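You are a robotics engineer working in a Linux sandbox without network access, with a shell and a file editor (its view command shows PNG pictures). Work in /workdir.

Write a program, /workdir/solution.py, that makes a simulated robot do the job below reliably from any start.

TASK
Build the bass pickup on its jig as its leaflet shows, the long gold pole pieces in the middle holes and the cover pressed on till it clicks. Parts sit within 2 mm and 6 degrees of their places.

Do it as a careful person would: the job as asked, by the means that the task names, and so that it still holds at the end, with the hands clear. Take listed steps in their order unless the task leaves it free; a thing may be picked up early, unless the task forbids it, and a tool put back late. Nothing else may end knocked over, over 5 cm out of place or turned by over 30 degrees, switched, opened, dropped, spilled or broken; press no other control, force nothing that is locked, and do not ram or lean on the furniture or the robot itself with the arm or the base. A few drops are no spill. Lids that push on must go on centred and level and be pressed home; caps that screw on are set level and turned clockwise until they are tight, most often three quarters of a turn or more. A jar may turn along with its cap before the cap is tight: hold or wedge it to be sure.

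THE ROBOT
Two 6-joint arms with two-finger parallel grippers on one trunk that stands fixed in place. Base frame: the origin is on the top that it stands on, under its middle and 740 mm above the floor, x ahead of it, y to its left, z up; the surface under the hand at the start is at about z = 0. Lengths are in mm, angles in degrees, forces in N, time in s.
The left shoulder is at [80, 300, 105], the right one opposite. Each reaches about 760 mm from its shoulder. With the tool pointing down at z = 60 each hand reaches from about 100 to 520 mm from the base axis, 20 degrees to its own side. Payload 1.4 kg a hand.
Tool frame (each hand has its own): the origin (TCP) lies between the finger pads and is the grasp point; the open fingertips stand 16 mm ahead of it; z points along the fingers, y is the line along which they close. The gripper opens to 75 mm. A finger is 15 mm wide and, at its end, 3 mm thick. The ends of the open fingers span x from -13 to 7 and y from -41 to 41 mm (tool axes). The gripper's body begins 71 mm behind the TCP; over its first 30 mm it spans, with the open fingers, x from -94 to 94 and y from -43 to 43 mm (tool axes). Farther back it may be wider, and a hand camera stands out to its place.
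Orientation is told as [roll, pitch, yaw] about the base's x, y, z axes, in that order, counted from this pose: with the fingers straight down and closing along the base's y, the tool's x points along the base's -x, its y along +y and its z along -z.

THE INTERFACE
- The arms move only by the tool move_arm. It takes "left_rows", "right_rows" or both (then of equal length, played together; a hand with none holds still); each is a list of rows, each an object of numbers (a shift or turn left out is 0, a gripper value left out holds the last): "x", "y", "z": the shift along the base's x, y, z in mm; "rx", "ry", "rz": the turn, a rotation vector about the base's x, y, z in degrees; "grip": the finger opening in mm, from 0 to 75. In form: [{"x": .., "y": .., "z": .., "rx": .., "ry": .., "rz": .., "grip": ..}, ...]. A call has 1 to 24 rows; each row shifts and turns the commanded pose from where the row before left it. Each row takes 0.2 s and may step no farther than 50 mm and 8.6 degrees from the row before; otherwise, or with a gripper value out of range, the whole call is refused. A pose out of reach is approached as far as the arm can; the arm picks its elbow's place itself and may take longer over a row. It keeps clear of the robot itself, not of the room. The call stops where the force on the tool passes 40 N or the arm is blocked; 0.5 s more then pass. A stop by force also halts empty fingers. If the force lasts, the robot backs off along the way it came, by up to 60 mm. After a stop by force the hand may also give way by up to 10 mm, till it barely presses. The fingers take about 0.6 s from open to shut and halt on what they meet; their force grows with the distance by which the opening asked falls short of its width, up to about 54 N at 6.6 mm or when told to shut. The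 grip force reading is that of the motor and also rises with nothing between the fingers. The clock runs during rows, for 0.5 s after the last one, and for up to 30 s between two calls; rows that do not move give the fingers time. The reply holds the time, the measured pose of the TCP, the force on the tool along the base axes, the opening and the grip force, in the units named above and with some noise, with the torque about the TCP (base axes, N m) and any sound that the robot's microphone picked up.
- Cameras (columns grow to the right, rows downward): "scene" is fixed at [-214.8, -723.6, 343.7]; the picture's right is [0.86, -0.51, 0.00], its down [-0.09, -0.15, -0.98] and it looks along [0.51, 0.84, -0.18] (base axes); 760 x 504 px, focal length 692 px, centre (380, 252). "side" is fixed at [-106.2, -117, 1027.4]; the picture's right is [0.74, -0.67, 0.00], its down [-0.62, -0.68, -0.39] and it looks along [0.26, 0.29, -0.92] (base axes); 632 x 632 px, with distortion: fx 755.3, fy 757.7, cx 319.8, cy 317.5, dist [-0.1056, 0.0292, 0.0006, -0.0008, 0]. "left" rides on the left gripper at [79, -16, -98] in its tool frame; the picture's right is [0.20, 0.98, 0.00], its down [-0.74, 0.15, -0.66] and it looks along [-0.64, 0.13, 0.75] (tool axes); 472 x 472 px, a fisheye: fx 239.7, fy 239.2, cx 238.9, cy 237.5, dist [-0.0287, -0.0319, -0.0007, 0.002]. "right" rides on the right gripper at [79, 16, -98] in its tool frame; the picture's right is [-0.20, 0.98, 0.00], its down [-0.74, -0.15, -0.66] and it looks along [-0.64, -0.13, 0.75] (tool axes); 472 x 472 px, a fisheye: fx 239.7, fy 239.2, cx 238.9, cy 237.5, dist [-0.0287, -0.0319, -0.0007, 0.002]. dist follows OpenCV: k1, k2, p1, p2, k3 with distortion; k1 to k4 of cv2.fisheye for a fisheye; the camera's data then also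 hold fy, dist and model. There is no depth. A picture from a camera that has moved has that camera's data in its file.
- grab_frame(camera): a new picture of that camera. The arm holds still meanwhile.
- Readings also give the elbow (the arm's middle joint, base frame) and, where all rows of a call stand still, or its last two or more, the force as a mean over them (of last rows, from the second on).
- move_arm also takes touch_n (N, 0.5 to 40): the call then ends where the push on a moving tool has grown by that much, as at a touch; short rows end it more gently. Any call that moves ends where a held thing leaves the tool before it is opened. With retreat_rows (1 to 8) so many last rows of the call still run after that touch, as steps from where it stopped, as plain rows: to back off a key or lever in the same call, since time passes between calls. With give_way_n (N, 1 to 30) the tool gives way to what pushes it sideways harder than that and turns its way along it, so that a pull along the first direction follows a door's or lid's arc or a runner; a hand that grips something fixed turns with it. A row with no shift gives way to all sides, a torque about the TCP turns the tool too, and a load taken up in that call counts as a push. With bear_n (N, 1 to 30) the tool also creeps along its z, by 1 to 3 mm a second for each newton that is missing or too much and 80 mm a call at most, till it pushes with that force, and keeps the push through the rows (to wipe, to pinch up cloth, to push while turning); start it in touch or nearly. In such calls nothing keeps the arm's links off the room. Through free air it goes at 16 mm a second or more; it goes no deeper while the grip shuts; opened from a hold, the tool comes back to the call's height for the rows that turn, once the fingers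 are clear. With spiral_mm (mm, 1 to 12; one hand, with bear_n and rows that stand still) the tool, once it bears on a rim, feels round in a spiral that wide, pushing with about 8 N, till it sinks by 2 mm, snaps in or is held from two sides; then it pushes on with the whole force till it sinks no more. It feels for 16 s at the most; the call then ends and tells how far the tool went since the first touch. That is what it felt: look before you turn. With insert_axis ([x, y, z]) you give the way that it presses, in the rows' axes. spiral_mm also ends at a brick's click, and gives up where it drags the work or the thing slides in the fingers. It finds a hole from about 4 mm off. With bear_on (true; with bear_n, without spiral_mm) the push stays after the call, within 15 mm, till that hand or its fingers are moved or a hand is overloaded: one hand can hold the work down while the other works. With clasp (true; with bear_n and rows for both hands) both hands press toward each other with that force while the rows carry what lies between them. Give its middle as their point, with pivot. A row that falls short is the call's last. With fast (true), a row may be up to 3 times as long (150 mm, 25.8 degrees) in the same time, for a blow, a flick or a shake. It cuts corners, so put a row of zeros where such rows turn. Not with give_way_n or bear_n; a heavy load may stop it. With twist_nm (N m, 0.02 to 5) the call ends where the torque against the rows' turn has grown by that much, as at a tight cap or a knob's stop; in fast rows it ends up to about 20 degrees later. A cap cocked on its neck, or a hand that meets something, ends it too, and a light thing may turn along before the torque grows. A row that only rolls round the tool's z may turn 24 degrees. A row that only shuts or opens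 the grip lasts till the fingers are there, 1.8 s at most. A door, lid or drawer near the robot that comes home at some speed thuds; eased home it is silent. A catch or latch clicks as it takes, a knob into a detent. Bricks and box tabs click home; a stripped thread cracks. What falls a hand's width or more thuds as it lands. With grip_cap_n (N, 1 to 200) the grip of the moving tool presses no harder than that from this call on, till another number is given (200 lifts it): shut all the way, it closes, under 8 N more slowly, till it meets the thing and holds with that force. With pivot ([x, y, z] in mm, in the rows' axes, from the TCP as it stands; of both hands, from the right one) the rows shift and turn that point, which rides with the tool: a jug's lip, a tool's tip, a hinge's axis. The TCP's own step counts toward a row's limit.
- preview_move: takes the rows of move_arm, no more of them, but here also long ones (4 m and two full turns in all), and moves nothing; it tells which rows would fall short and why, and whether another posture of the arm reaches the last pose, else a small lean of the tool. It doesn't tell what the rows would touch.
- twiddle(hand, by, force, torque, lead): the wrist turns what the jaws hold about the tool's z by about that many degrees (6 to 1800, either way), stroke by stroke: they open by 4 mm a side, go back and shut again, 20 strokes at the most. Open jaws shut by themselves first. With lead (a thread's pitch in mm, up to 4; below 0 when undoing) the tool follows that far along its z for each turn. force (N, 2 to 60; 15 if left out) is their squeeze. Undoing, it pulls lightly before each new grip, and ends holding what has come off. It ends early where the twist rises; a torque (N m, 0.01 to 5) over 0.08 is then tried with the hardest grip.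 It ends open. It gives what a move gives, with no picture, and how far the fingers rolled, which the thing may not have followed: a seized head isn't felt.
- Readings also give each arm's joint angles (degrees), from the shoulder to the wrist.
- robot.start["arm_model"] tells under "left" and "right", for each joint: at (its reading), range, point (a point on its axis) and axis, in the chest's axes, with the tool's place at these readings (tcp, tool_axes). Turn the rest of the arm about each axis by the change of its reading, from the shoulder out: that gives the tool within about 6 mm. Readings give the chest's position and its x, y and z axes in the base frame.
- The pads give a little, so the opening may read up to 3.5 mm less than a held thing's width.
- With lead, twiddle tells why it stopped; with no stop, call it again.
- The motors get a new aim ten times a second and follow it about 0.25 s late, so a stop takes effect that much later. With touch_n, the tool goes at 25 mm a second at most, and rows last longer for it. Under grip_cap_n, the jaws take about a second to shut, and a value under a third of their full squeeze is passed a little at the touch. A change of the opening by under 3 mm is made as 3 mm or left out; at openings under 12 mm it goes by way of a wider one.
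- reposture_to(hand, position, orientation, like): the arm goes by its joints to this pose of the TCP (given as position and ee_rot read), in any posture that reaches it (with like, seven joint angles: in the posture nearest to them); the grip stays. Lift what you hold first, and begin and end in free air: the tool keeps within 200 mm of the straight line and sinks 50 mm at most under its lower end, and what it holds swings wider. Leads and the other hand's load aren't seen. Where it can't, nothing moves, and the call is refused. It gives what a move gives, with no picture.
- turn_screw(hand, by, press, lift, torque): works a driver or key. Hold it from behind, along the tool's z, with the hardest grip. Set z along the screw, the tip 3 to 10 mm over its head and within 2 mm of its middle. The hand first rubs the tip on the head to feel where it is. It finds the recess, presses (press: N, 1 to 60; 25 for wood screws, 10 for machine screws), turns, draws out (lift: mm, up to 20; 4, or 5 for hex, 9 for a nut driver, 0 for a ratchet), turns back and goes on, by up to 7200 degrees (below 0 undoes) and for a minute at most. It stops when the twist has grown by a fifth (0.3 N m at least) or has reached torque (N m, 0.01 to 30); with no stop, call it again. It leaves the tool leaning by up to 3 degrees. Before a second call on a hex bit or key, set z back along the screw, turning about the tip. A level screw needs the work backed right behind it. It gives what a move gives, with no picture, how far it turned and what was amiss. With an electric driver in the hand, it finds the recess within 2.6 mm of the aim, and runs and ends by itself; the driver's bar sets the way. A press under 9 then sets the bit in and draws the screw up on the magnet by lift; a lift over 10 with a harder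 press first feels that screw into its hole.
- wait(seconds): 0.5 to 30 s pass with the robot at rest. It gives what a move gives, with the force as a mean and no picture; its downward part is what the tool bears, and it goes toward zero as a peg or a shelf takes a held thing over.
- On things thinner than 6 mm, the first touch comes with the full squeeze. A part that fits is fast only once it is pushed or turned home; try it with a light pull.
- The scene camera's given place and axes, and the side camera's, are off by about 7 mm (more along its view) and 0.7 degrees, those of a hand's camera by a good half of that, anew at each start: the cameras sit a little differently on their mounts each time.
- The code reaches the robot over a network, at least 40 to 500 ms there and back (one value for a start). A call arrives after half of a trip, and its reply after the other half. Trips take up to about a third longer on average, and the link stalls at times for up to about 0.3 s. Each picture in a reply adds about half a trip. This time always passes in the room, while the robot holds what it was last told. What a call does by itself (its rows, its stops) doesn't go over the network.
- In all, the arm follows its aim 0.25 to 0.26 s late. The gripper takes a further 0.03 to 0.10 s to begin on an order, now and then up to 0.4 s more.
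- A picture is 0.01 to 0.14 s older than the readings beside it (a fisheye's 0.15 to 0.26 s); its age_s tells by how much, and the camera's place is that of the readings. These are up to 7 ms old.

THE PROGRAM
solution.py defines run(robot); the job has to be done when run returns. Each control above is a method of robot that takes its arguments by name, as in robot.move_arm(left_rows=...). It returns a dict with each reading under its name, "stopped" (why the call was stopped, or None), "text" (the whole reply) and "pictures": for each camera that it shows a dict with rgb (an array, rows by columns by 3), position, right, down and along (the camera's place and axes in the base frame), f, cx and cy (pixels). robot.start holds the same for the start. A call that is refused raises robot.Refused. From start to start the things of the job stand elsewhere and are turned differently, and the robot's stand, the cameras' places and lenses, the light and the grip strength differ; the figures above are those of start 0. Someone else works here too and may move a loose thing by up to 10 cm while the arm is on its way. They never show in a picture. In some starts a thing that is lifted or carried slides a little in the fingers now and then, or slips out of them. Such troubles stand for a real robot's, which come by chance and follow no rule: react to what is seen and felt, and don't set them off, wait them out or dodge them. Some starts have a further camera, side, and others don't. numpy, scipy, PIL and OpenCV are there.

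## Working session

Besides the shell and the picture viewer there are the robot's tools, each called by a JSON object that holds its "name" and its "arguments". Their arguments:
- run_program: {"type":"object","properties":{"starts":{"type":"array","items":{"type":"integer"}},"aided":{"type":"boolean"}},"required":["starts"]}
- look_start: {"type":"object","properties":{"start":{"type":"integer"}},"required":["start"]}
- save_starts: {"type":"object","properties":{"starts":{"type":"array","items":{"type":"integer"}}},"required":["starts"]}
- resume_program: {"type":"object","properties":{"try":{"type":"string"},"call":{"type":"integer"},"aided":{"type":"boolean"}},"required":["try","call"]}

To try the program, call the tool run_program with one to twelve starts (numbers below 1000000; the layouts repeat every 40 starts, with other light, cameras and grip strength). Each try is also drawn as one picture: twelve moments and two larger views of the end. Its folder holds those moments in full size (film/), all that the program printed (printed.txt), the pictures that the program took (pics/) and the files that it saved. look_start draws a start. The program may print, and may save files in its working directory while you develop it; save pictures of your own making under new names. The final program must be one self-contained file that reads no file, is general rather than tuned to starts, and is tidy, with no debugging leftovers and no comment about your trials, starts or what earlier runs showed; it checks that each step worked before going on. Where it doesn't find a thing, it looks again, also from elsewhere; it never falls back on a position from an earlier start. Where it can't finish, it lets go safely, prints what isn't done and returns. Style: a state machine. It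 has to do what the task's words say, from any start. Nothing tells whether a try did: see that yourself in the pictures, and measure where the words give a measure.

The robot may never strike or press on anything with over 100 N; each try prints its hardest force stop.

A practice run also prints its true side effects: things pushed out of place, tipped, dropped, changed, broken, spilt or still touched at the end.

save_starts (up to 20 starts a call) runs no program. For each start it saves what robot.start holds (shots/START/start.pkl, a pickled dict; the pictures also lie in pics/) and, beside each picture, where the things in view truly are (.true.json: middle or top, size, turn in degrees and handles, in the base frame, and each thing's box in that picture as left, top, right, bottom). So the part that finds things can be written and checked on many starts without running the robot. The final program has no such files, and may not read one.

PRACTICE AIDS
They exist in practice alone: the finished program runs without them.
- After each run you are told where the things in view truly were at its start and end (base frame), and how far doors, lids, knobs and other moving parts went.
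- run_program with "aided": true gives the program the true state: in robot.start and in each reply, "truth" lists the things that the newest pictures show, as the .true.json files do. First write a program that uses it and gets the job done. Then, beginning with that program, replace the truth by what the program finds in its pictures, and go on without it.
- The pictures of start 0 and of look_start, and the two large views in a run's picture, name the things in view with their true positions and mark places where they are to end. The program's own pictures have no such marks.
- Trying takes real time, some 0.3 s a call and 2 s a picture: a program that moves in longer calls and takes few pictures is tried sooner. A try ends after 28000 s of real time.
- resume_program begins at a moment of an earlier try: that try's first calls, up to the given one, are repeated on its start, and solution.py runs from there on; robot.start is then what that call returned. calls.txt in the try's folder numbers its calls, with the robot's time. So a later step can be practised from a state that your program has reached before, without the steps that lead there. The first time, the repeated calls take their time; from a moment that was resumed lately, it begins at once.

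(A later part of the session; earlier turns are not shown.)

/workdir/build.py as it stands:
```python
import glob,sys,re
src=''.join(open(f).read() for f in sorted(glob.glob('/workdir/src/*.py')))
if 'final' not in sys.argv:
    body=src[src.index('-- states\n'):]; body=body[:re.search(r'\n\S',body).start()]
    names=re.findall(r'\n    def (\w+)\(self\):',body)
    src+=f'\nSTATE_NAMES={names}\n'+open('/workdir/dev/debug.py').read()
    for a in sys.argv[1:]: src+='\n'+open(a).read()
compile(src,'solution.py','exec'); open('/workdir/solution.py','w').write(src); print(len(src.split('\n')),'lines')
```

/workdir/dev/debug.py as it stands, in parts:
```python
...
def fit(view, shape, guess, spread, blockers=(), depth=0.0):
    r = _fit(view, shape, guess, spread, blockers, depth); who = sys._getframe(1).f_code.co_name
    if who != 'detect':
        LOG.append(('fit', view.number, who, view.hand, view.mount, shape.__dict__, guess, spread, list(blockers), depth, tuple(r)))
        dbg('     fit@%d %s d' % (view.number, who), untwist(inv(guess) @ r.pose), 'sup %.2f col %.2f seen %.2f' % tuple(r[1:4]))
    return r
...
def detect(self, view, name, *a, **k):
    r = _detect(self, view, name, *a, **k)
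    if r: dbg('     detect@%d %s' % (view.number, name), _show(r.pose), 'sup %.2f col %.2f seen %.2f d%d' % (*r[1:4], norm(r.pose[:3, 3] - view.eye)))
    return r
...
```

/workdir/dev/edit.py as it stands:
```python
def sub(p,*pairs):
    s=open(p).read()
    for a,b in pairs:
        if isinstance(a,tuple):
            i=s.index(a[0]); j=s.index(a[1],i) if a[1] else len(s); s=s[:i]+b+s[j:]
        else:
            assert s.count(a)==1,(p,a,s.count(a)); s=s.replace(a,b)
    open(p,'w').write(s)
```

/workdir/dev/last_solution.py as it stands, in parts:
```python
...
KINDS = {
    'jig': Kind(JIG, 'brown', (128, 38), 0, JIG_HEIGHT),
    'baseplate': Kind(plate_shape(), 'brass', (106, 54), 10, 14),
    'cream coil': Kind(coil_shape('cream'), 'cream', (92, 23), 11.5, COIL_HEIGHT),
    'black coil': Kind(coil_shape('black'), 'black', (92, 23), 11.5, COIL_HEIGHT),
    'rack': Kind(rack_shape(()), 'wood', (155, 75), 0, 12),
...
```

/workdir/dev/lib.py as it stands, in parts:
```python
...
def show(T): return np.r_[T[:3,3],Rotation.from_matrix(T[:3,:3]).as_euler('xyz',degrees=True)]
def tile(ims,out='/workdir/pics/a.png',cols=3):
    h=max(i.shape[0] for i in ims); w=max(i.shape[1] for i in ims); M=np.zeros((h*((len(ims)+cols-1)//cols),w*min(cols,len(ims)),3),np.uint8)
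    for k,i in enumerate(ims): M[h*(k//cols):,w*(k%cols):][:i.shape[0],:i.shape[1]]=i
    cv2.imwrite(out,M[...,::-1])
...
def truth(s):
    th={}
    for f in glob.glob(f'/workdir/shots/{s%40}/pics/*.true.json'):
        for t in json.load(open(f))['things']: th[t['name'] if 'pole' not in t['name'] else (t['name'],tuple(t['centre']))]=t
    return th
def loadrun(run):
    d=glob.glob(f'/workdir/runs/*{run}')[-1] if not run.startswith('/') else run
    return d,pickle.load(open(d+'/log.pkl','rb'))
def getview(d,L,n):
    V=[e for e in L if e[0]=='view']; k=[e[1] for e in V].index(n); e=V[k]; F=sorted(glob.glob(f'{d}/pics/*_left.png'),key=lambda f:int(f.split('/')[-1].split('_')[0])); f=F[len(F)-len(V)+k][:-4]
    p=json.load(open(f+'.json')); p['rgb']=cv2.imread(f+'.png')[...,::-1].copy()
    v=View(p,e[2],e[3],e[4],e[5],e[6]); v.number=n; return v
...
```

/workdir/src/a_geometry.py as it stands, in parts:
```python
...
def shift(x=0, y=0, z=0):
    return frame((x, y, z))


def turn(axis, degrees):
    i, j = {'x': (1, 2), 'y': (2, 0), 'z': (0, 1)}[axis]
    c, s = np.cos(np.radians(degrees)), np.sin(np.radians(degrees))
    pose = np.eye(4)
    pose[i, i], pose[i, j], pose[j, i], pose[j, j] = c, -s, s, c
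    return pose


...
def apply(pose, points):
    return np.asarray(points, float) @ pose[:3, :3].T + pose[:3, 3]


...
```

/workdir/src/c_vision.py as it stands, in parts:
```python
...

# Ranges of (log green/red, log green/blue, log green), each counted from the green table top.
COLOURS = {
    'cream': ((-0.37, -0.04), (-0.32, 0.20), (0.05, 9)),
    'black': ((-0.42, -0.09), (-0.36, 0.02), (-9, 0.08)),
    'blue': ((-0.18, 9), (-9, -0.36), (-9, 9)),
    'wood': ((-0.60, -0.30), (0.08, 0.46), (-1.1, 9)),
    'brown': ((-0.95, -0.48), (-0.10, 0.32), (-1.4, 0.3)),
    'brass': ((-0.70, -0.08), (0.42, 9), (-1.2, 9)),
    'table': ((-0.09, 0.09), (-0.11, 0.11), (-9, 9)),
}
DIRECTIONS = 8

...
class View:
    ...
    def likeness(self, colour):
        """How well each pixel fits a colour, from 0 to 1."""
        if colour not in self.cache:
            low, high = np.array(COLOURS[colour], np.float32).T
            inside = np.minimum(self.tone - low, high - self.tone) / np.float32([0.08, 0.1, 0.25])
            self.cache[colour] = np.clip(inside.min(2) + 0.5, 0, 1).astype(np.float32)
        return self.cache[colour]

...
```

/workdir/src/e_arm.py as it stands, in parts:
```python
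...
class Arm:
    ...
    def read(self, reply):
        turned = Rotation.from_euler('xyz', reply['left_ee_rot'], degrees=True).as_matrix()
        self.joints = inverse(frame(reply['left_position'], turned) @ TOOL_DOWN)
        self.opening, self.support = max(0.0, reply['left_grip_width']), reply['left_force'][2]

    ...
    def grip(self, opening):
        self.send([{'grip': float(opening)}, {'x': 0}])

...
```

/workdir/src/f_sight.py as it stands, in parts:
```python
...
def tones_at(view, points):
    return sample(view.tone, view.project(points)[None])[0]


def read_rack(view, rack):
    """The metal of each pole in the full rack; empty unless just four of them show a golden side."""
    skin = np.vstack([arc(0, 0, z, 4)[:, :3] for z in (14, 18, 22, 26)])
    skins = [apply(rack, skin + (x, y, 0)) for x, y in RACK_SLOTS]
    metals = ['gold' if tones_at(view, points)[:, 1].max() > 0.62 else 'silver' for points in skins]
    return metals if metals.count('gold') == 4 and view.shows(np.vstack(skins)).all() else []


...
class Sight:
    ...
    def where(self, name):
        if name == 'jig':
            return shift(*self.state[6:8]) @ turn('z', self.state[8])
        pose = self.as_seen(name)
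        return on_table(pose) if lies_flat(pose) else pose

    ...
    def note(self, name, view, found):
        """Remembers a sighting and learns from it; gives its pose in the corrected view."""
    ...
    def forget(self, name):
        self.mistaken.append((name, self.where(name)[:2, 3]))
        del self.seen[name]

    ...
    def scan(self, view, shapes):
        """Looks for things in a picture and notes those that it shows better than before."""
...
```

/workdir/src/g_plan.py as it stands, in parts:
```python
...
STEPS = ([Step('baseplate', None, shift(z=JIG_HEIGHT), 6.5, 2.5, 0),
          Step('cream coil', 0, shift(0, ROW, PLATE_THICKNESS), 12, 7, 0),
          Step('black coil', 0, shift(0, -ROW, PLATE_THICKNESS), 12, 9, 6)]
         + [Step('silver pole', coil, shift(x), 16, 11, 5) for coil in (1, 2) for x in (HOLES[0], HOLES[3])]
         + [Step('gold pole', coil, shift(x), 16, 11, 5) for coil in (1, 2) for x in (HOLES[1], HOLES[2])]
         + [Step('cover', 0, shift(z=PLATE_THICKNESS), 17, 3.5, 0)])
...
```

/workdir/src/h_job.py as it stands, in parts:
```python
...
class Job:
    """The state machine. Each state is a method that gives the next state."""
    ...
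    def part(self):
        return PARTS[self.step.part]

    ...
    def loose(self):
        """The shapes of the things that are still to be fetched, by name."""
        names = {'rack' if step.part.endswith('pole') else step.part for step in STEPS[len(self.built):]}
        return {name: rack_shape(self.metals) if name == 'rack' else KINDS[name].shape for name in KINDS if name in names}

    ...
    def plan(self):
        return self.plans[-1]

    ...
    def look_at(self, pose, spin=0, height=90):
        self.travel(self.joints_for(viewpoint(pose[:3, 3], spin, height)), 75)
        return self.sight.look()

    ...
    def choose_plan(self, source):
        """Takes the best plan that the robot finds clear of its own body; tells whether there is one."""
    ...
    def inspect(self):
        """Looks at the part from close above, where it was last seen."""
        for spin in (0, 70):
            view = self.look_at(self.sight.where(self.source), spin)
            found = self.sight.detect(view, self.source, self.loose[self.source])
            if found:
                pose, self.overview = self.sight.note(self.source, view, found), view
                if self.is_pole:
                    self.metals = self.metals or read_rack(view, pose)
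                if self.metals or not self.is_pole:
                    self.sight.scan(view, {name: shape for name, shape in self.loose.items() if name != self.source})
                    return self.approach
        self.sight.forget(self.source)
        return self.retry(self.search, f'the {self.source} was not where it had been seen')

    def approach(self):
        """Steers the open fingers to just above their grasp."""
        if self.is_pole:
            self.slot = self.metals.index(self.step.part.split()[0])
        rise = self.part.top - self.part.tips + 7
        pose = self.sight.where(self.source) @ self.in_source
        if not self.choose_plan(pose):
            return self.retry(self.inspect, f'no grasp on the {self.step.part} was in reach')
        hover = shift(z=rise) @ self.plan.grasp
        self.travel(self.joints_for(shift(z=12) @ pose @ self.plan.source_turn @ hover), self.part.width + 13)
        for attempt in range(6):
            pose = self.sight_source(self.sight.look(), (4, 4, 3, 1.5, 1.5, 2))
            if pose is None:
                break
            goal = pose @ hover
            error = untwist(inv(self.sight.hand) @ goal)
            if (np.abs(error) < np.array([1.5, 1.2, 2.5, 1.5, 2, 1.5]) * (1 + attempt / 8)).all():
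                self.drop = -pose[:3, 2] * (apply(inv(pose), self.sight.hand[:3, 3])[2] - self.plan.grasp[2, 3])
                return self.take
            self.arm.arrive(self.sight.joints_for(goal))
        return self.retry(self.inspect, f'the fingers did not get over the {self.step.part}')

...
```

```bash
cd /workdir && cat > dev/t41.py <<'E'
exec(open('/workdir/dev/lib.py').read())
d,L=loadrun('022_start29')
ims=[]
for n in (77,79,95):
    v=getview(d,L,n)
    f=fit(v,KINDS['cream coil'].shape,shift(-55,436)@turn('z',175),(6,6,2,2,2,4),depth=8)
    pts=apply(f.pose,KINDS['cream coil'].shape.spots[0][1])
    print(n,show(f.pose),f[1:4]); print(tones_at(v,pts).T)
    ims.append(v.image.astype(np.uint8))
tile(ims)
R=pickle.load(open('/workdir/dev/tones.pkl','rb'))
for name in ('cream coil','black coil'):
    T=np.vstack([r[4] for r in R if r[2]==name]); print(name,len(T)); print(np.percentile(T,[0.5,2,10,50,90,98,99.5],axis=0).T)
E
python dev/t41.py
```

```text
77 [-54.47 434.19   1.45  -0.07  -1.07 174.67] (np.float64(1.0), np.float32(0.45510903), np.float64(1.0))
[[-0.25 -0.23 -0.25 -0.25 -0.26 -0.25 -0.26 -0.26 -0.26 -0.26]
 [ 0.03  0.03  0.05  0.04  0.07  0.06  0.08  0.07  0.08  0.08]
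 [ 0.19  0.30  0.10  0.14 -0.00  0.04 -0.07 -0.01 -0.10 -0.08]]
79 [-54.36 435.11   2.32  -0.45  -1.04 174.91] (np.float64(1.0), np.float32(0.45828423), np.float64(1.0))
[[-0.25 -0.26 -0.26 -0.26 -0.27 -0.27 -0.27 -0.27 -0.28 -0.28]
 [ 0.01  0.01  0.06  0.04  0.08  0.09  0.07  0.07  0.08  0.07]
 [ 0.35  0.34  0.15  0.22 -0.01  0.01 -0.10 -0.15 -0.06 -0.17]]
95 [-54.12 436.08   3.50   0.13  -1.48 174.69] (np.float64(1.0), np.float32(0.55987513), np.float64(1.0))
[[-0.25 -0.21 -0.25 -0.24 -0.25 -0.25 -0.26 -0.26 -0.25 -0.26]
 [ 0.04 -0.00  0.06  0.03  0.07  0.04  0.09  0.07  0.08  0.06]
 [ 0.22  0.37  0.06  0.26  0.03  0.07 -0.07 -0.02 -0.05  0.10]]
cream coil 2692
[[-0.30 -0.28 -0.26 -0.20 -0.13 -0.13 -0.11]
 [-0.24 -0.19 -0.06 -0.00  0.05  0.09  0.11]
 [-0.40 -0.05  0.34  0.55  0.63  0.70  0.73]]
black coil 4410
[[-0.29 -0.27 -0.24 -0.22 -0.19 -0.15 -0.12]
 [-0.20 -0.19 -0.18 -0.16 -0.13 -0.07 -0.02]
 [-2.14 -2.04 -1.33 -0.86 -0.49 -0.18 -0.09]]
```

View /workdir/pics/a.png

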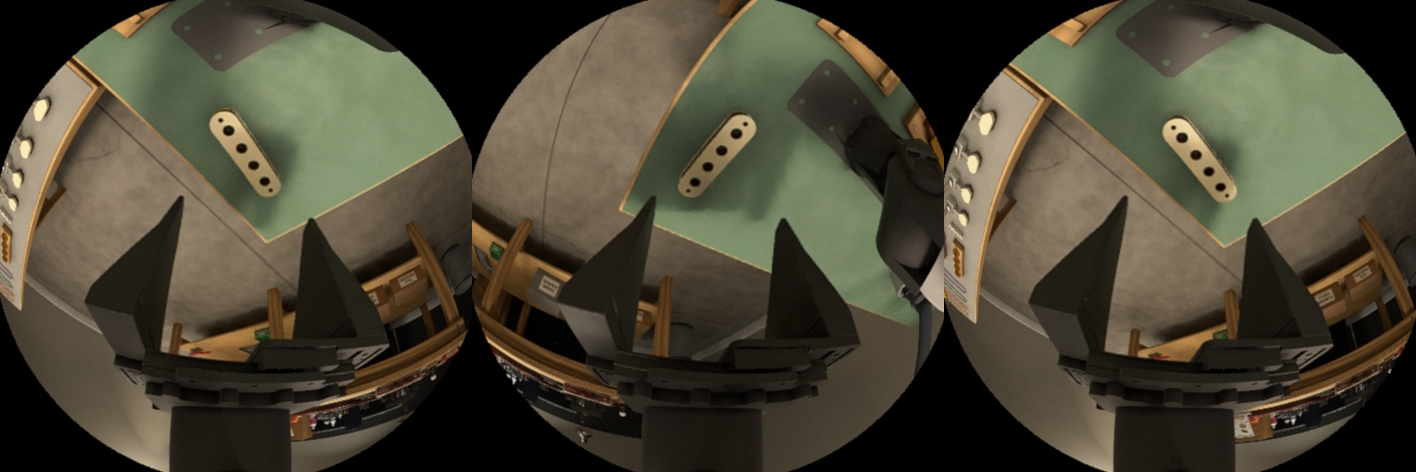

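```bash
cd /workdir && cat > /tmp/e.py <<'E'
exec(open('dev/edit.py').read())
sub('src/c_vision.py',(("# Ranges of (log","DIRECTIONS = 8"),'''# Ranges of (log green/red, log green/blue, log green), each counted from the green table top.
COLOURS = {
    'cream': [((-0.37, -0.04), (-0.32, 0.20), (0.05, 9)), ((-0.37, -0.04), (-0.04, 0.20), (-0.6, 9))],
    'black': [((-0.42, -0.09), (-0.36, 0.02), (-9, 0.08))],
    'blue': [((-0.18, 9), (-9, -0.36), (-9, 9))],
    'wood': [((-0.60, -0.30), (0.08, 0.46), (-1.1, 9))],
    'brown': [((-0.95, -0.48), (-0.10, 0.32), (-1.4, 0.3))],
    'brass': [((-0.70, -0.08), (0.42, 9), (-1.2, 9))],
    'table': [((-0.09, 0.09), (-0.11, 0.11), (-9, 9))],
}
'''),
(("            low, high = np.array(COLOURS","        return self.cache[colour]"),'''            inside = [(np.minimum(self.tone - low, high - self.tone) / (0.08, 0.1, 0.25)).min(2)
                      for low, high in np.transpose(COLOURS[colour], (0, 2, 1))]
            self.cache[colour] = np.clip(np.max(inside, axis=0) + 0.5, 0, 1).astype(np.float32)
'''))
sub('src/h_job.py',
("""        pose = self.sight.where(self.source) @ self.in_source
        if not self.choose_plan(pose):""","""        pose = self.sight.where(self.source) @ self.in_source
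        self.arm.grip(self.part.width + 13)
        if not self.choose_plan(pose):"""),
("self.plan.source_turn @ hover), self.part.width + 13)","self.plan.source_turn @ hover))"),
(("        for spin in (0, 70):\n            view = self.look_at(self.sight.where(self.source), spin)","    def approach"),'''        found = None
        for spin in (0, 70, -70):
            view = self.look_at(self.sight.where(self.source), spin)
            found = self.sight.detect(view, self.source, self.loose[self.source])
            if found:
                pose, self.overview = self.sight.note(self.source, view, found), view
                if self.is_pole:
                    self.metals = self.metals or read_rack(view, pose)
                if self.metals or not self.is_pole:
                    self.sight.scan(view, {name: shape for name, shape in self.loose.items() if name != self.source})
                    return self.approach
            elif spin:
                self.sight.forget(self.source)
                return self.retry(self.search, f'the {self.source} was not where it had been seen')
        return self.retry(self.inspect, 'the gold poles were not told from the silver ones')

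'''))
sub('src/h_job.py',("        found = None\n        for spin in (0, 70, -70)","        for spin in (0, 70, -70)"))
E
python /tmp/e.py && cat > dev/h_stop3.py <<'E'
def hook(job, spy):
    global STEPS
    _check = Job.check
    def check(self):
        r = _check(self)
        return None if len(self.built) >= 3 else r
    Job.check = check
    _r = Job.retry
    def retry(self, state, trouble):
        r = _r(self, state, trouble)
        return None if 'no grasp' in trouble else r
    Job.retry = retry
E
python build.py dev/h_stop3.py; cat > dev/t42.py <<'E'
exec(open('/workdir/dev/lib.py').read())
for s in range(40):
    th=truth(s); out=[]
    for k,t in th.items():
        if isinstance(k,str) and ('coil' in k or 'baseplate' in k or 'cover' in k and 'blue' in k or 'rack' in k):
            x,y=t['centre'][0]-60,t['centre'][1]-300; r=np.hypot(x,y); h=np.degrees(np.arctan2(y,x))
            if r<185 or r>480 or np.hypot(*t['centre'][:2])<170: out.append('%s r%d h%d rel%d (%d,%d)'%(k,r,h,(t['yaw']-h+90)%180-90,*t['centre'][:2]))
    print(s,'; '.join(out))
E
python dev/t42.py
```

```text
1513 lines
0 black coil r101 h165 rel-84 (-38,326)
1 brass baseplate r152 h6 rel-36 (212,317); black coil r284 h-80 rel-15 (109,20)
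2 brass baseplate r183 h91 rel36 (55,483)
3 black coil r178 h-65 rel82 (134,138)
4 black coil r121 h-38 rel-34 (155,224)
5 black coil r159 h-70 rel-35 (112,149)
6 brass baseplate r178 h-31 rel-65 (213,208)
7 brass baseplate r184 h59 rel-82 (153,459)
8 black coil r150 h-89 rel2 (62,150)
9 black coil r169 h-55 rel-55 (157,161)
10 
11 black coil r161 h-61 rel26 (136,158)
12 black coil r149 h-79 rel81 (87,153)
13 brass baseplate r170 h-47 rel-43 (176,175); cream coil r134 h66 rel-69 (113,424)
14 brass baseplate r173 h-41 rel-25 (191,186)
15 brass baseplate r144 h8 rel-49 (203,321)
16 brass baseplate r155 h7 rel-27 (214,321)
17 black coil r95 h0 rel80 (155,301); cream coil r184 h-54 rel-10 (168,151)
18 cream coil r162 h-92 rel-78 (52,138)
19 
20 cream coil r170 h-81 rel28 (86,132)
21 black coil r193 h-71 rel77 (123,117)
22 
23 black coil r152 h54 rel-65 (148,424)
24 cream coil r130 h-46 rel72 (150,206)
25 black coil r273 h-77 rel58 (117,32); cream coil r140 h-53 rel67 (144,187)
26 
27 cream coil r177 h-70 rel13 (120,133)
28 black coil r192 h-74 rel-50 (113,115)
29 brass baseplate r167 h13 rel-12 (223,338); cream coil r122 h171 rel-38 (-61,319)
30 black coil r142 h-55 rel64 (141,183); cream coil r87 h-5 rel83 (147,291)
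31 black coil r158 h-53 rel-59 (154,173)
32 
33 
34 brass baseplate r178 h-81 rel55 (87,124); cream coil r157 h-77 rel-42 (94,146)
35 black coil r145 h-64 rel-20 (122,168)
36 brass baseplate r155 h41 rel32 (176,403)
37 black coil r214 h-78 rel53 (104,90)
38 
39 black coil r112 h178 rel0 (-52,303); cream coil r147 h-100 rel44 (32,155)
```

```bash
cd /workdir && cat > dev/h_nograsp.py <<'E'
def hook(job, spy):
    _r = Job.retry
    def retry(self, state, trouble):
        r = _r(self, state, trouble)
        return None if 'no grasp' in trouble else r
    Job.retry = retry
E
python build.py dev/h_nograsp.py
```

```text
1507 lines
```

{"name": "run_program", "arguments": {"starts": [18,12,1,13,15,16,20,23,25,27,31,35]}}

```text
start 18: the program ran to its end; ended at 634 s after 616 calls; force stops 0; side effects: none; picture: runs/023_start18/film.png
truly, at the start (base frame, mm): brass baseplate middle [274.0, 219.0, 23.0], turned 50.0 degrees; black coil middle [300.0, 246.0, 8.0], turned -60.0 degrees; cream coil middle [52.0, 138.0, 8.0], turned -171.0 degrees; short silver pole piece middle [169.0, -76.0, 16.0], turned -122.0 degrees; long gold pole piece middle [260.0, -83.0, 17.0], turned -122.0 degrees; long gold pole piece middle [158.0, -19.0, 17.0], turned -122.0 degrees; short silver pole piece middle [203.0, -97.0, 16.0], turned -122.0 degrees; short silver pole piece middle [226.0, -61.0, 16.0], turned -122.0 degrees; long gold pole piece middle [135.0, -55.0, 17.0], turned -122.0 degrees; long gold pole piece middle [237.0, -118.0, 17.0], turned -122.0 degrees; short silver pole piece middle [192.0, -40.0, 16.0], turned -122.0 degrees; blue pickup cover middle [318.0, 99.0, 9.0], turned -81.0 degrees; white pickguard middle [431.0,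 -248.0, 16.0], turned -90.0 degrees; cream pickup ring middle [335.0, -292.0, 18.0], turned -90.0 degrees; ribbed parts board middle [380.0, -250.0, 7.0], turned -90.0 degrees; cream pickup ring middle [335.0, -208.0, 18.0], turned -90.0 degrees
truly, at the end (base frame, mm): brass baseplate middle [210.0, 110.0, 35.0], turned -90.0 degrees; black coil middle [198.0, 110.0, 39.0], turned -90.0 degrees; cream coil middle [222.0, 110.0, 39.0], turned -90.0 degrees; short silver pole piece middle [198.0, 81.0, 40.0], turned -149.0 degrees; long gold pole piece middle [222.0, 119.0, 42.0], turned -60.0 degrees; long gold pole piece middle [198.0, 119.0, 42.0], turned -149.0 degrees; short silver pole piece middle [222.0, 81.0, 40.0], turned -149.0 degrees; short silver pole piece middle [222.0, 138.0, 40.0], turned -59.0 degrees; long gold pole piece middle [198.0, 100.0, 42.0], turned -135.0 degrees; long gold pole piece middle [222.0, 101.0, 42.0], turned -150.0 degrees; short silver pole piece middle [198.0, 138.0, 40.0], turned -59.0 degrees; blue pickup cover middle [210.0, 110.0, 40.0], turned -90.0 degrees; white pickguard middle [431.0, -248.0, 16.0], turned -90.0 degrees; cream pickup ring middle [335.0, -292.0, 18.0], turned -90.0 degrees; ribbed parts board middle [380.0, -250.0, 7.0], turned -90.0 degrees; cream pickup ring middle [335.0, -208.0, 18.0], turned -90.0 degrees
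built 12 calls 616 sim 634 real 942 click 1 ['3:d from the silver ones', '3:d from the silver ones', '6:ver pole did not go in', '10:old pole did not go in']

start 12: the program ran to its end; ended at 640 s after 334 calls; force stops 0; side effects: none; picture: runs/023_start12/film.png
truly, at the start (base frame, mm): brass baseplate middle [380.0, 278.0, 22.0], turned 155.0 degrees; black coil middle [87.0, 153.0, 8.0], turned -178.0 degrees; cream coil middle [412.0, 248.0, 8.0], turned -65.0 degrees; short silver pole piece middle [269.0, -84.0, 16.0], turned -57.0 degrees; long gold pole piece middle [313.0, -6.0, 17.0], turned -57.0 degrees; long gold pole piece middle [212.0, -71.0, 17.0], turned -57.0 degrees; short silver pole piece middle [302.0, -63.0, 16.0], turned -57.0 degrees; short silver pole piece middle [279.0, -27.0, 16.0], turned -57.0 degrees; long gold pole piece middle [235.0, -106.0, 17.0], turned -57.0 degrees; long gold pole piece middle [336.0, -41.0, 17.0], turned -57.0 degrees; short silver pole piece middle [246.0, -49.0, 16.0], turned -57.0 degrees; blue pickup cover middle [396.0, 112.0, 9.0], turned -95.0 degrees; cream pickup ring middle [385.0, -292.0, 18.0], turned -90.0 degrees; ribbed parts board middle [430.0, -250.0, 7.0], turned -90.0 degrees; cream pickup ring middle [385.0, -208.0, 18.0], turned -90.0 degrees; white pickguard middle [481.0, -248.0, 16.0], turned -90.0 degrees
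truly, at the end (base frame, mm): brass baseplate middle [260.0, 110.0, 35.0], turned 90.0 degrees; black coil middle [247.0, 110.0, 39.0], turned 90.0 degrees; cream coil middle [271.0, 110.0, 39.0], turned -90.0 degrees; short silver pole piece middle [271.0, 139.0, 40.0], turned 0.0 degrees; long gold pole piece middle [247.0, 101.0, 42.0], turned -90.0 degrees; long gold pole piece middle [271.0, 100.0, 42.0], turned 15.0 degrees; short silver pole piece middle [247.0, 139.0, 40.0], turned -1.0 degrees; short silver pole piece middle [247.0, 82.0, 40.0], turned -90.0 degrees; long gold pole piece middle [271.0, 119.0, 42.0], turned 14.0 degrees; long gold pole piece middle [248.0, 120.0, 42.0], turned 0.0 degrees; short silver pole piece middle [271.0, 81.0, 40.0], turned 0.0 degrees; blue pickup cover middle [260.0, 110.0, 40.0], turned -90.0 degrees; cream pickup ring middle [385.0, -292.0, 18.0], turned -90.0 degrees; ribbed parts board middle [430.0, -250.0, 7.0], turned -90.0 degrees; cream pickup ring middle [385.0, -208.0, 18.0], turned -90.0 degrees; white pickguard middle [481.0, -248.0, 16.0], turned -90.0 degrees
built 12 calls 334 sim 640 real 900 click 1 ['7:old pole did not go in']

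start 1: the program ran to its end; ended at 679 s after 361 calls; force stops 0; side effects: none; picture: runs/023_start1/film.png
truly, at the start (base frame, mm): brass baseplate middle [212.0, 317.0, 17.0], turned 150.0 degrees; black coil middle [109.0, 20.0, 8.0], turned 84.0 degrees; cream coil middle [381.0, 241.0, 8.0], turned -79.0 degrees; short silver pole piece middle [339.0, -75.0, 16.0], turned -73.0 degrees; long gold pole piece middle [403.0, -11.0, 17.0], turned -73.0 degrees; long gold pole piece middle [288.0, -47.0, 17.0], turned -73.0 degrees; short silver pole piece middle [377.0, -63.0, 16.0], turned -73.0 degrees; short silver pole piece middle [365.0, -23.0, 16.0], turned -73.0 degrees; long gold pole piece middle [301.0, -87.0, 17.0], turned -73.0 degrees; long gold pole piece middle [415.0, -51.0, 17.0], turned -73.0 degrees; short silver pole piece middle [326.0, -35.0, 16.0], turned -73.0 degrees; blue pickup cover middle [380.0, 114.0, 9.0], turned -124.0 degrees; cream pickup ring middle [385.0, -292.0, 18.0], turned -90.0 degrees; ribbed parts board middle [430.0, -250.0, 7.0], turned -90.0 degrees; cream pickup ring middle [385.0, -208.0, 18.0], turned -90.0 degrees; white pickguard middle [481.0, -248.0, 16.0], turned -90.0 degrees
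truly, at the end (base frame, mm): brass baseplate middle [260.0, 110.0, 35.0], turned 90.0 degrees; black coil middle [247.0, 110.0, 39.0], turned 90.0 degrees; cream coil middle [271.0, 110.0, 39.0], turned -90.0 degrees; short silver pole piece middle [271.0, 139.0, 40.0], turned -12.0 degrees; long gold pole piece middle [247.0, 101.0, 42.0], turned -120.0 degrees; long gold pole piece middle [271.0, 101.0, 42.0], turned -15.0 degrees; short silver pole piece middle [247.0, 139.0, 40.0], turned -31.0 degrees; short silver pole piece middle [247.0, 82.0, 40.0], turned -122.0 degrees; long gold pole piece middle [271.0, 120.0, 42.0], turned -14.0 degrees; long gold pole piece middle [247.0, 120.0, 42.0], turned -34.0 degrees; short silver pole piece middle [271.0, 82.0, 40.0], turned -104.0 degrees; blue pickup cover middle [260.0, 110.0, 40.0], turned 90.0 degrees; cream pickup ring middle [385.0, -292.0, 18.0], turned -90.0 degrees; ribbed parts board middle [430.0, -250.0, 7.0], turned -90.0 degrees; cream pickup ring middle [385.0, -208.0, 18.0], turned -90.0 degrees; white pickguard middle [481.0, -248.0, 16.0], turned -90.0 degrees
built 12 calls 361 sim 678 real 960 click 1 []

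start 13: the program ran to its end; ended at 522 s after 322 calls; force stops 0; side effects: none; picture: runs/023_start13/film.png
truly, at the start (base frame, mm): brass baseplate middle [176.0, 175.0, 7.0], turned 89.0 degrees; black coil middle [330.0, 498.0, 8.0], turned -12.0 degrees; cream coil middle [113.0, 424.0, 8.0], turned -3.0 degrees; short silver pole piece middle [322.0, 117.0, 16.0], turned -76.0 degrees; long gold pole piece middle [390.0, 176.0, 17.0], turned -76.0 degrees; long gold pole piece middle [274.0, 148.0, 17.0], turned -76.0 degrees; short silver pole piece middle [361.0, 126.0, 16.0], turned -76.0 degrees; short silver pole piece middle [351.0, 167.0, 16.0], turned -76.0 degrees; long gold pole piece middle [284.0, 107.0, 17.0], turned -76.0 degrees; long gold pole piece middle [400.0, 136.0, 17.0], turned -76.0 degrees; short silver pole piece middle [313.0, 158.0, 16.0], turned -76.0 degrees; blue pickup cover middle [395.0, 303.0, 9.0], turned -76.0 degrees; bass pickup leaflet middle [584.0, 293.0, 133.0], turned -93.0 degrees; pole piece holder middle [337.0, 142.0, 6.0], turned -76.0 degrees; cream pickup ring middle [385.0, -92.0, 18.0], turned -90.0 degrees; preamp battery middle [275.0, -125.0, 9.0], turned 0.0 degrees
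truly, at the end (base frame, mm): brass baseplate middle [260.0, 310.0, 35.0], turned -90.0 degrees; black coil middle [248.0, 310.0, 39.0], turned -90.0 degrees; cream coil middle [271.0, 310.0, 39.0], turned 90.0 degrees; short silver pole piece middle [271.0, 338.0, 40.0], turned -45.0 degrees; long gold pole piece middle [247.0, 300.0, 42.0], turned 0.0 degrees; long gold pole piece middle [271.0, 300.0, 42.0], turned -45.0 degrees; short silver pole piece middle [247.0, 338.0, 40.0], turned -45.0 degrees; short silver pole piece middle [248.0, 281.0, 40.0], turned -45.0 degrees; long gold pole piece middle [272.0, 319.0, 42.0], turned -31.0 degrees; long gold pole piece middle [247.0, 319.0, 42.0], turned 0.0 degrees; short silver pole piece middle [271.0, 281.0, 40.0], turned -46.0 degrees; blue pickup cover middle [260.0, 310.0, 40.0], turned 90.0 degrees; cream pickup ring middle [385.0, -92.0, 18.0], turned -90.0 degrees; baseplate rest middle [235.0, 478.0, 8.0], turned -90.0 degrees; preamp battery middle [275.0, -125.0, 9.0], turned 0.0 degrees; pole piece holder middle [338.0, 141.0, 6.0], turned -77.0 degrees
built 12 calls 322 sim 522 real 760 click 1 []

start 15: the program ran to its end; ended at 630 s after 361 calls; force stops 0; side effects: none; picture: runs/023_start15/film.png
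truly, at the start (base frame, mm): brass baseplate middle [203.0, 321.0, 19.0], turned 139.0 degrees; black coil middle [149.0, 134.0, 8.0], turned -107.0 degrees; cream coil middle [355.0, 262.0, 8.0], turned 44.0 degrees; short silver pole piece middle [131.0, -62.0, 16.0], turned -115.0 degrees; long gold pole piece middle [221.0, -57.0, 17.0], turned -115.0 degrees; long gold pole piece middle [112.0, -7.0, 17.0], turned -115.0 degrees; short silver pole piece middle [167.0, -78.0, 16.0], turned -115.0 degrees; short silver pole piece middle [185.0, -40.0, 16.0], turned -115.0 degrees; long gold pole piece middle [94.0, -45.0, 17.0], turned -115.0 degrees; long gold pole piece middle [203.0, -95.0, 17.0], turned -115.0 degrees; short silver pole piece middle [148.0, -23.0, 16.0], turned -115.0 degrees; blue pickup cover middle [418.0, 132.0, 9.0], turned -88.0 degrees; cream pickup ring middle [385.0, -292.0, 18.0], turned -90.0 degrees; ribbed parts board middle [430.0, -250.0, 7.0], turned -90.0 degrees; cream pickup ring middle [385.0, -208.0, 18.0], turned -90.0 degrees; white pickguard middle [481.0, -248.0, 16.0], turned -90.0 degrees
truly, at the end (base frame, mm): brass baseplate middle [260.0, 111.0, 35.0], turned 90.0 degrees; black coil middle [248.0, 111.0, 39.0], turned -90.0 degrees; cream coil middle [272.0, 110.0, 39.0], turned -90.0 degrees; short silver pole piece middle [248.0, 82.0, 40.0], turned -121.0 degrees; long gold pole piece middle [272.0, 120.0, 42.0], turned -44.0 degrees; long gold pole piece middle [248.0, 120.0, 42.0], turned -121.0 degrees; short silver pole piece middle [272.0, 82.0, 40.0], turned -120.0 degrees; short silver pole piece middle [272.0, 139.0, 40.0], turned -45.0 degrees; long gold pole piece middle [248.0, 101.0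, 42.0], turned -91.0 degrees; long gold pole piece middle [272.0, 101.0, 42.0], turned -135.0 degrees; short silver pole piece middle [248.0, 139.0, 40.0], turned -120.0 degrees; blue pickup cover middle [260.0, 110.0, 40.0], turned -89.0 degrees; cream pickup ring middle [385.0, -292.0, 18.0], turned -90.0 degrees; ribbed parts board middle [430.0, -250.0, 7.0], turned -90.0 degrees; cream pickup ring middle [385.0, -208.0, 18.0], turned -90.0 degrees; white pickguard middle [481.0, -248.0, 16.0], turned -90.0 degrees
built 12 calls 361 sim 630 real 885 click 1 ['1:et over the cream coil']

start 16: the program ran to its end; ended at 655 s after 326 calls; force stops 0; side effects: none; picture: runs/023_start16/film.png
truly, at the start (base frame, mm): brass baseplate middle [214.0, 321.0, 11.0], turned 160.0 degrees; black coil middle [161.0, 103.0, 8.0], turned -72.0 degrees; cream coil middle [368.0, 360.0, 8.0], turned 125.0 degrees; short silver pole piece middle [327.0, 3.0, 16.0], turned -79.0 degrees; long gold pole piece middle [398.0, 59.0, 17.0], turned -79.0 degrees; long gold pole piece middle [280.0, 36.0, 17.0], turned -79.0 degrees; short silver pole piece middle [366.0, 10.0, 16.0], turned -79.0 degrees; short silver pole piece middle [359.0, 51.0, 16.0], turned -79.0 degrees; long gold pole piece middle [288.0, -5.0, 17.0], turned -79.0 degrees; long gold pole piece middle [406.0, 17.0, 17.0], turned -79.0 degrees; short silver pole piece middle [319.0, 44.0, 16.0], turned -79.0 degrees; blue pickup cover middle [403.0, 216.0, 9.0], turned -163.0 degrees; cream pickup ring middle [385.0, -242.0, 18.0], turned -90.0 degrees; ribbed parts board middle [430.0, -200.0, 7.0], turned -90.0 degrees; baseplate rest middle [279.0, 316.0, 8.0], turned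 -92.0 degrees; white pickguard middle [481.0, -198.0, 16.0], turned -90.0 degrees
truly, at the end (base frame, mm): brass baseplate middle [260.0, 160.0, 35.0], turned 90.0 degrees; black coil middle [248.0, 160.0, 39.0], turned -90.0 degrees; cream coil middle [271.0, 160.0, 39.0], turned 90.0 degrees; short silver pole piece middle [271.0, 189.0, 40.0], turned -33.0 degrees; long gold pole piece middle [248.0, 150.0, 42.0], turned -1.0 degrees; long gold pole piece middle [271.0, 151.0, 42.0], turned -30.0 degrees; short silver pole piece middle [247.0, 189.0, 40.0], turned -31.0 degrees; short silver pole piece middle [247.0, 132.0, 40.0], turned -44.0 degrees; long gold pole piece middle [271.0, 170.0, 42.0], turned -30.0 degrees; long gold pole piece middle [248.0, 169.0, 42.0], turned 45.0 degrees; short silver pole piece middle [271.0, 132.0, 40.0], turned -32.0 degrees; blue pickup cover middle [260.0, 160.0, 40.0], turned 90.0 degrees; cream pickup ring middle [385.0, -242.0, 18.0], turned -90.0 degrees; ribbed parts board middle [430.0, -200.0, 7.0], turned -90.0 degrees; white pickguard middle [481.0, -198.0, 16.0], turned -90.0 degrees; preamp battery middle [275.0, -275.0, 9.0], turned 0.0 degrees
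built 12 calls 326 sim 654 real 883 click 1 ['1:et over the cream coil']

start 20: the program ran to its end; ended at 707 s after 341 calls; force stops 0; side effects: none; picture: runs/023_start20/film.png
truly, at the start (base frame, mm): brass baseplate middle [379.0, 293.0, 23.0], turned 36.0 degrees; black coil middle [360.0, 273.0, 8.0], turned -109.0 degrees; cream coil middle [86.0, 132.0, 8.0], turned 127.0 degrees; short silver pole piece middle [301.0, -54.0, 16.0], turned -60.0 degrees; long gold pole piece middle [350.0, 22.0, 17.0], turned -60.0 degrees; long gold pole piece middle [246.0, -38.0, 17.0], turned -60.0 degrees; short silver pole piece middle [336.0, -34.0, 16.0], turned -60.0 degrees; short silver pole piece middle [315.0, 2.0, 16.0], turned -60.0 degrees; long gold pole piece middle [267.0, -74.0, 17.0], turned -60.0 degrees; long gold pole piece middle [371.0, -14.0, 17.0], turned -60.0 degrees; short silver pole piece middle [280.0, -18.0, 16.0], turned -60.0 degrees; blue pickup cover middle [418.0, 117.0, 9.0], turned -80.0 degrees; cream pickup ring middle [385.0, -292.0, 18.0], turned -90.0 degrees; ribbed parts board middle [430.0, -250.0, 7.0], turned -90.0 degrees; cream pickup ring middle [385.0, -208.0, 18.0], turned -90.0 degrees; white pickguard middle [481.0, -248.0, 16.0], turned -90.0 degrees
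truly, at the end (base frame, mm): brass baseplate middle [260.0, 109.0, 35.0], turned -90.0 degrees; black coil middle [247.0, 110.0, 39.0], turned -90.0 degrees; cream coil middle [271.0, 109.0, 39.0], turned 90.0 degrees; short silver pole piece middle [272.0, 138.0, 40.0], turned 0.0 degrees; long gold pole piece middle [247.0, 100.0, 42.0], turned -89.0 degrees; long gold pole piece middle [271.0, 100.0, 42.0], turned 1.0 degrees; short silver pole piece middle [247.0, 138.0, 40.0], turned -12.0 degrees; short silver pole piece middle [248.0, 81.0, 40.0], turned -103.0 degrees; long gold pole piece middle [271.0, 119.0, 42.0], turned 0.0 degrees; long gold pole piece middle [248.0, 119.0, 42.0], turned -45.0 degrees; short silver pole piece middle [271.0, 81.0, 40.0], turned -90.0 degrees; blue pickup cover middle [260.0, 110.0, 40.0], turned -90.0 degrees; cream pickup ring middle [385.0, -292.0, 18.0], turned -90.0 degrees; ribbed parts board middle [430.0, -250.0, 7.0], turned -90.0 degrees; cream pickup ring middle [385.0, -208.0, 18.0], turned -90.0 degrees; white pickguard middle [481.0, -248.0, 16.0], turned -90.0 degrees
built 12 calls 341 sim 707 real 985 click 1 ['0: now the measured one)', '8:old pole did not go in']

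start 23: the program ran to its end; ended at 737 s after 443 calls; force stops 0; side effects: none; picture: runs/023_start23/film.png
truly, at the start (base frame, mm): brass baseplate middle [188.0, 501.0, 19.0], turned -113.0 degrees; black coil middle [148.0, 424.0, 8.0], turned -11.0 degrees; cream coil middle [323.0, 506.0, 8.0], turned 58.0 degrees; short silver pole piece middle [189.0, 136.0, 16.0], turned -113.0 degrees; long gold pole piece middle [279.0, 143.0, 17.0], turned -113.0 degrees; long gold pole piece middle [169.0, 191.0, 17.0], turned -113.0 degrees; short silver pole piece middle [226.0, 120.0, 16.0], turned -113.0 degrees; short silver pole piece middle [242.0, 159.0, 16.0], turned -113.0 degrees; long gold pole piece middle [152.0, 152.0, 17.0], turned -113.0 degrees; long gold pole piece middle [262.0, 104.0, 17.0], turned -113.0 degrees; short silver pole piece middle [206.0, 175.0, 16.0], turned -113.0 degrees; blue pickup cover middle [369.0, 301.0, 9.0], turned -71.0 degrees; bass pickup leaflet middle [593.0, 345.0, 133.0], turned -90.0 degrees; cream pickup ring middle [385.0, -92.0, 18.0], turned -90.0 degrees; preamp battery middle [275.0, -125.0, 9.0], turned 0.0 degrees; guitar body leaflet middle [643.0, -375.0, 183.0], turned -90.0 degrees
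truly, at the end (base frame, mm): brass baseplate middle [260.0, 310.0, 35.0], turned -90.0 degrees; black coil middle [247.0, 310.0, 39.0], turned 90.0 degrees; cream coil middle [271.0, 310.0, 39.0], turned 90.0 degrees; short silver pole piece middle [247.0, 281.0, 40.0], turned -60.0 degrees; long gold pole piece middle [271.0, 320.0, 42.0], turned -76.0 degrees; long gold pole piece middle [247.0, 319.0, 42.0], turned -105.0 degrees; short silver pole piece middle [271.0, 281.0, 40.0], turned -59.0 degrees; short silver pole piece middle [271.0, 338.0, 40.0], turned -76.0 degrees; long gold pole piece middle [247.0, 300.0, 42.0], turned -59.0 degrees; long gold pole piece middle [271.0, 300.0, 42.0], turned -77.0 degrees; short silver pole piece middle [247.0, 338.0, 40.0], turned -78.0 degrees; blue pickup cover middle [260.0, 310.0, 40.0], turned 90.0 degrees; cream pickup ring middle [385.0, -92.0, 18.0], turned -90.0 degrees; pole piece holder middle [216.0, 147.0, 6.0], turned -113.0 degrees; preamp battery middle [275.0, -125.0, 9.0], turned 0.0 degrees; baseplate rest middle [225.0, 495.0, 8.0], turned -80.0 degrees
built 12 calls 443 sim 737 real 1077 click 1 ['1:et over the cream coil', '2:ack coil did not go in', '3:ver pole did not go in', '3:ver pole did not go in', '5:ver pole did not go in', '9:old pole did not go in']

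start 25: the program ran to its end; ended at 713 s after 367 calls; force stops 0; side effects: none; picture: runs/023_start25/film.png
truly, at the start (base frame, mm): brass baseplate middle [347.0, 344.0, 7.0], turned 127.0 degrees; black coil middle [117.0, 32.0, 8.0], turned 161.0 degrees; cream coil middle [144.0, 187.0, 8.0], turned 14.0 degrees; short silver pole piece middle [352.0, -59.0, 16.0], turned -96.0 degrees; long gold pole piece middle [436.0, -25.0, 17.0], turned -96.0 degrees; long gold pole piece middle [316.0, -13.0, 17.0], turned -96.0 degrees; short silver pole piece middle [392.0, -63.0, 16.0], turned -96.0 degrees; short silver pole piece middle [396.0, -21.0, 16.0], turned -96.0 degrees; long gold pole piece middle [312.0, -55.0, 17.0], turned -96.0 degrees; long gold pole piece middle [431.0, -67.0, 17.0], turned -96.0 degrees; short silver pole piece middle [356.0, -17.0, 16.0], turned -96.0 degrees; blue pickup cover middle [399.0, 121.0, 9.0], turned -8.0 degrees; cream pickup ring middle [385.0, -292.0, 18.0], turned -90.0 degrees; ribbed parts board middle [430.0, -250.0, 7.0], turned -90.0 degrees; cream pickup ring middle [385.0, -208.0, 18.0], turned -90.0 degrees; white pickguard middle [481.0, -248.0, 16.0], turned -90.0 degrees
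truly, at the end (base frame, mm): brass baseplate middle [260.0, 110.0, 35.0], turned 90.0 degrees; black coil middle [248.0, 110.0, 39.0], turned 90.0 degrees; cream coil middle [271.0, 110.0, 39.0], turned -90.0 degrees; short silver pole piece middle [248.0, 81.0, 40.0], turned -134.0 degrees; long gold pole piece middle [272.0, 119.0, 42.0], turned -59.0 degrees; long gold pole piece middle [248.0, 119.0, 42.0], turned -135.0 degrees; short silver pole piece middle [272.0, 81.0, 40.0], turned -136.0 degrees; short silver pole piece middle [272.0, 138.0, 40.0], turned -45.0 degrees; long gold pole piece middle [248.0, 101.0, 42.0], turned -134.0 degrees; long gold pole piece middle [271.0, 100.0, 42.0], turned -135.0 degrees; short silver pole piece middle [248.0, 138.0, 40.0], turned -38.0 degrees; blue pickup cover middle [260.0, 110.0, 40.0], turned -90.0 degrees; cream pickup ring middle [385.0, -292.0, 18.0], turned -90.0 degrees; ribbed parts board middle [430.0, -250.0, 7.0], turned -90.0 degrees; cream pickup ring middle [385.0, -208.0, 18.0], turned -90.0 degrees; white pickguard middle [481.0, -248.0, 16.0], turned -90.0 degrees
built 12 calls 367 sim 713 real 957 click 1 []

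start 27: the program ran to its end; ended at 666 s after 369 calls; force stops 0; side effects: none; picture: runs/023_start27/film.png
truly, at the start (base frame, mm): brass baseplate middle [387.0, 293.0, 7.0], turned -80.0 degrees; black coil middle [304.0, 299.0, 8.0], turned -98.0 degrees; cream coil middle [120.0, 133.0, 8.0], turned -57.0 degrees; short silver pole piece middle [226.0, -103.0, 16.0], turned -76.0 degrees; long gold pole piece middle [293.0, -42.0, 17.0], turned -76.0 degrees; long gold pole piece middle [177.0, -72.0, 17.0], turned -76.0 degrees; short silver pole piece middle [264.0, -93.0, 16.0], turned -76.0 degrees; short silver pole piece middle [254.0, -52.0, 16.0], turned -76.0 degrees; long gold pole piece middle [187.0, -113.0, 17.0], turned -76.0 degrees; long gold pole piece middle [303.0, -83.0, 17.0], turned -76.0 degrees; short silver pole piece middle [215.0, -62.0, 16.0], turned -76.0 degrees; blue pickup cover middle [383.0, 66.0, 9.0], turned 180.0 degrees; cream pickup ring middle [385.0, -292.0, 18.0], turned -90.0 degrees; ribbed parts board middle [430.0, -250.0, 7.0], turned -90.0 degrees; cream pickup ring middle [385.0, -208.0, 18.0], turned -90.0 degrees; white pickguard middle [481.0, -248.0, 16.0], turned -90.0 degrees
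truly, at the end (base frame, mm): brass baseplate middle [260.0, 110.0, 35.0], turned 90.0 degrees; black coil middle [248.0, 110.0, 39.0], turned 90.0 degrees; cream coil middle [272.0, 110.0, 39.0], turned -90.0 degrees; short silver pole piece middle [272.0, 138.0, 40.0], turned -12.0 degrees; long gold pole piece middle [248.0, 100.0, 42.0], turned -105.0 degrees; long gold pole piece middle [272.0, 100.0, 42.0], turned 0.0 degrees; short silver pole piece middle [248.0, 138.0, 40.0], turned -12.0 degrees; short silver pole piece middle [248.0, 81.0, 40.0], turned -103.0 degrees; long gold pole piece middle [272.0, 120.0, 42.0], turned 0.0 degrees; long gold pole piece middle [248.0, 120.0, 42.0], turned -119.0 degrees; short silver pole piece middle [272.0, 81.0, 40.0], turned -103.0 degrees; blue pickup cover middle [260.0, 110.0, 40.0], turned 90.0 degrees; cream pickup ring middle [385.0, -292.0, 18.0], turned -90.0 degrees; ribbed parts board middle [430.0, -250.0, 7.0], turned -90.0 degrees; cream pickup ring middle [385.0, -208.0, 18.0], turned -90.0 degrees; white pickguard middle [481.0, -248.0, 16.0], turned -90.0 degrees
built 12 calls 369 sim 666 real 986 click 1 ['7:old pole did not go in', '9:old pole did not go in']

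start 31: the program ran to its end; ended at 520 s after 276 calls; force stops 0; side effects: none; picture: runs/023_start31/film.png
truly, at the start (base frame, mm): brass baseplate middle [368.0, 147.0, 17.0], turned 111.0 degrees; black coil middle [154.0, 173.0, 8.0], turned -113.0 degrees; cream coil middle [370.0, 258.0, 8.0], turned 20.0 degrees; short silver pole piece middle [274.0, -98.0, 16.0], turned -109.0 degrees; long gold pole piece middle [363.0, -84.0, 17.0], turned -109.0 degrees; long gold pole piece middle [250.0, -45.0, 17.0], turned -109.0 degrees; short silver pole piece middle [312.0, -111.0, 16.0], turned -109.0 degrees; short silver pole piece middle [326.0, -71.0, 16.0], turned -109.0 degrees; long gold pole piece middle [236.0, -85.0, 17.0], turned -109.0 degrees; long gold pole piece middle [350.0, -123.0, 17.0], turned -109.0 degrees; short silver pole piece middle [288.0, -58.0, 16.0], turned -109.0 degrees; blue pickup cover middle [401.0, 51.0, 9.0], turned -85.0 degrees; cream pickup ring middle [385.0, -292.0, 18.0], turned -90.0 degrees; ribbed parts board middle [430.0, -250.0, 7.0], turned -90.0 degrees; cream pickup ring middle [385.0, -208.0, 18.0], turned -90.0 degrees; white pickguard middle [481.0, -248.0, 16.0], turned -90.0 degrees
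truly, at the end (base frame, mm): brass baseplate middle [260.0, 110.0, 35.0], turned 90.0 degrees; black coil middle [247.0, 110.0, 39.0], turned 90.0 degrees; cream coil middle [271.0, 110.0, 39.0], turned -90.0 degrees; short silver pole piece middle [275.0, -99.0, 16.0], turned -109.0 degrees; long gold pole piece middle [365.0, -85.0, 17.0], turned -109.0 degrees; long gold pole piece middle [251.0, -46.0, 17.0], turned -109.0 degrees; short silver pole piece middle [272.0, 82.0, 40.0], turned -135.0 degrees; short silver pole piece middle [271.0, 139.0, 40.0], turned -59.0 degrees; long gold pole piece middle [238.0, -86.0, 17.0], turned -109.0 degrees; long gold pole piece middle [351.0, -125.0, 17.0], turned -109.0 degrees; short silver pole piece middle [284.0, -55.0, 22.0], turned -108.0 degrees; blue pickup cover middle [401.0, 49.0, 9.0], turned -85.0 degrees; cream pickup ring middle [385.0, -292.0, 18.0], turned -90.0 degrees; ribbed parts board middle [430.0, -250.0, 7.0], turned -90.0 degrees; cream pickup ring middle [385.0, -208.0, 18.0], turned -90.0 degrees; white pickguard middle [481.0, -248.0, 16.0], turned -90.0 degrees
Stopped because the silver pole did not go in.
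Not done: silver pole, silver pole, gold pole, gold pole, gold pole, gold pole, cover
built 5 calls 276 sim 520 real 738 click 0 ['0: now the measured one)', '5:ver pole did not go in', '5:ver pole did not go in', '5:ver pole did not go in', '5:ver pole did not go in', '5:ver pole did not go in', '5:ver pole did not go in', '5:ver pole did not go in']

start 35: the program ran to its end; ended at 662 s after 374 calls; force stops 0; side effects: none; picture: runs/023_start35/film.png
truly, at the start (base frame, mm): brass baseplate middle [312.0, 220.0, 7.0], turned 144.0 degrees; black coil middle [122.0, 168.0, 8.0], turned 95.0 degrees; cream coil middle [363.0, 282.0, 8.0], turned -90.0 degrees; short silver pole piece middle [196.0, -36.0, 16.0], turned -107.0 degrees; long gold pole piece middle [284.0, -19.0, 17.0], turned -107.0 degrees; long gold pole piece middle [170.0, 16.0, 17.0], turned -107.0 degrees; short silver pole piece middle [234.0, -47.0, 16.0], turned -107.0 degrees; short silver pole piece middle [246.0, -7.0, 16.0], turned -107.0 degrees; long gold pole piece middle [157.0, -24.0, 17.0], turned -107.0 degrees; long gold pole piece middle [272.0, -59.0, 17.0], turned -107.0 degrees; short silver pole piece middle [208.0, 5.0, 16.0], turned -107.0 degrees; blue pickup cover middle [354.0, 76.0, 9.0], turned -88.0 degrees; cream pickup ring middle [385.0, -292.0, 18.0], turned -90.0 degrees; ribbed parts board middle [430.0, -250.0, 7.0], turned -90.0 degrees; cream pickup ring middle [385.0, -208.0, 18.0], turned -90.0 degrees; white pickguard middle [481.0, -248.0, 16.0], turned -90.0 degrees
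truly, at the end (base frame, mm): brass baseplate middle [260.0, 110.0, 35.0], turned 90.0 degrees; black coil middle [248.0, 111.0, 39.0], turned 90.0 degrees; cream coil middle [272.0, 111.0, 39.0], turned 90.0 degrees; short silver pole piece middle [248.0, 82.0, 40.0], turned -44.0 degrees; long gold pole piece middle [272.0, 120.0, 42.0], turned -59.0 degrees; long gold pole piece middle [247.0, 120.0, 42.0], turned -44.0 degrees; short silver pole piece middle [272.0, 82.0, 40.0], turned -45.0 degrees; short silver pole piece middle [272.0, 139.0, 40.0], turned -58.0 degrees; long gold pole piece middle [247.0, 101.0, 42.0], turned -45.0 degrees; long gold pole piece middle [272.0, 101.0, 42.0], turned -59.0 degrees; short silver pole piece middle [248.0, 139.0, 40.0], turned -45.0 degrees; blue pickup cover middle [260.0, 110.0, 40.0], turned -89.0 degrees; cream pickup ring middle [385.0, -292.0, 18.0], turned -90.0 degrees; ribbed parts board middle [430.0, -250.0, 7.0], turned -90.0 degrees; cream pickup ring middle [385.0, -208.0, 18.0], turned -90.0 degrees; white pickguard middle [481.0, -248.0, 16.0], turned -90.0 degrees
built 12 calls 374 sim 662 real 939 click 1 ['3:d from the silver ones', '3:d from the silver ones', '5:ver pole did not go in', '5:ver pole did not go in']
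```

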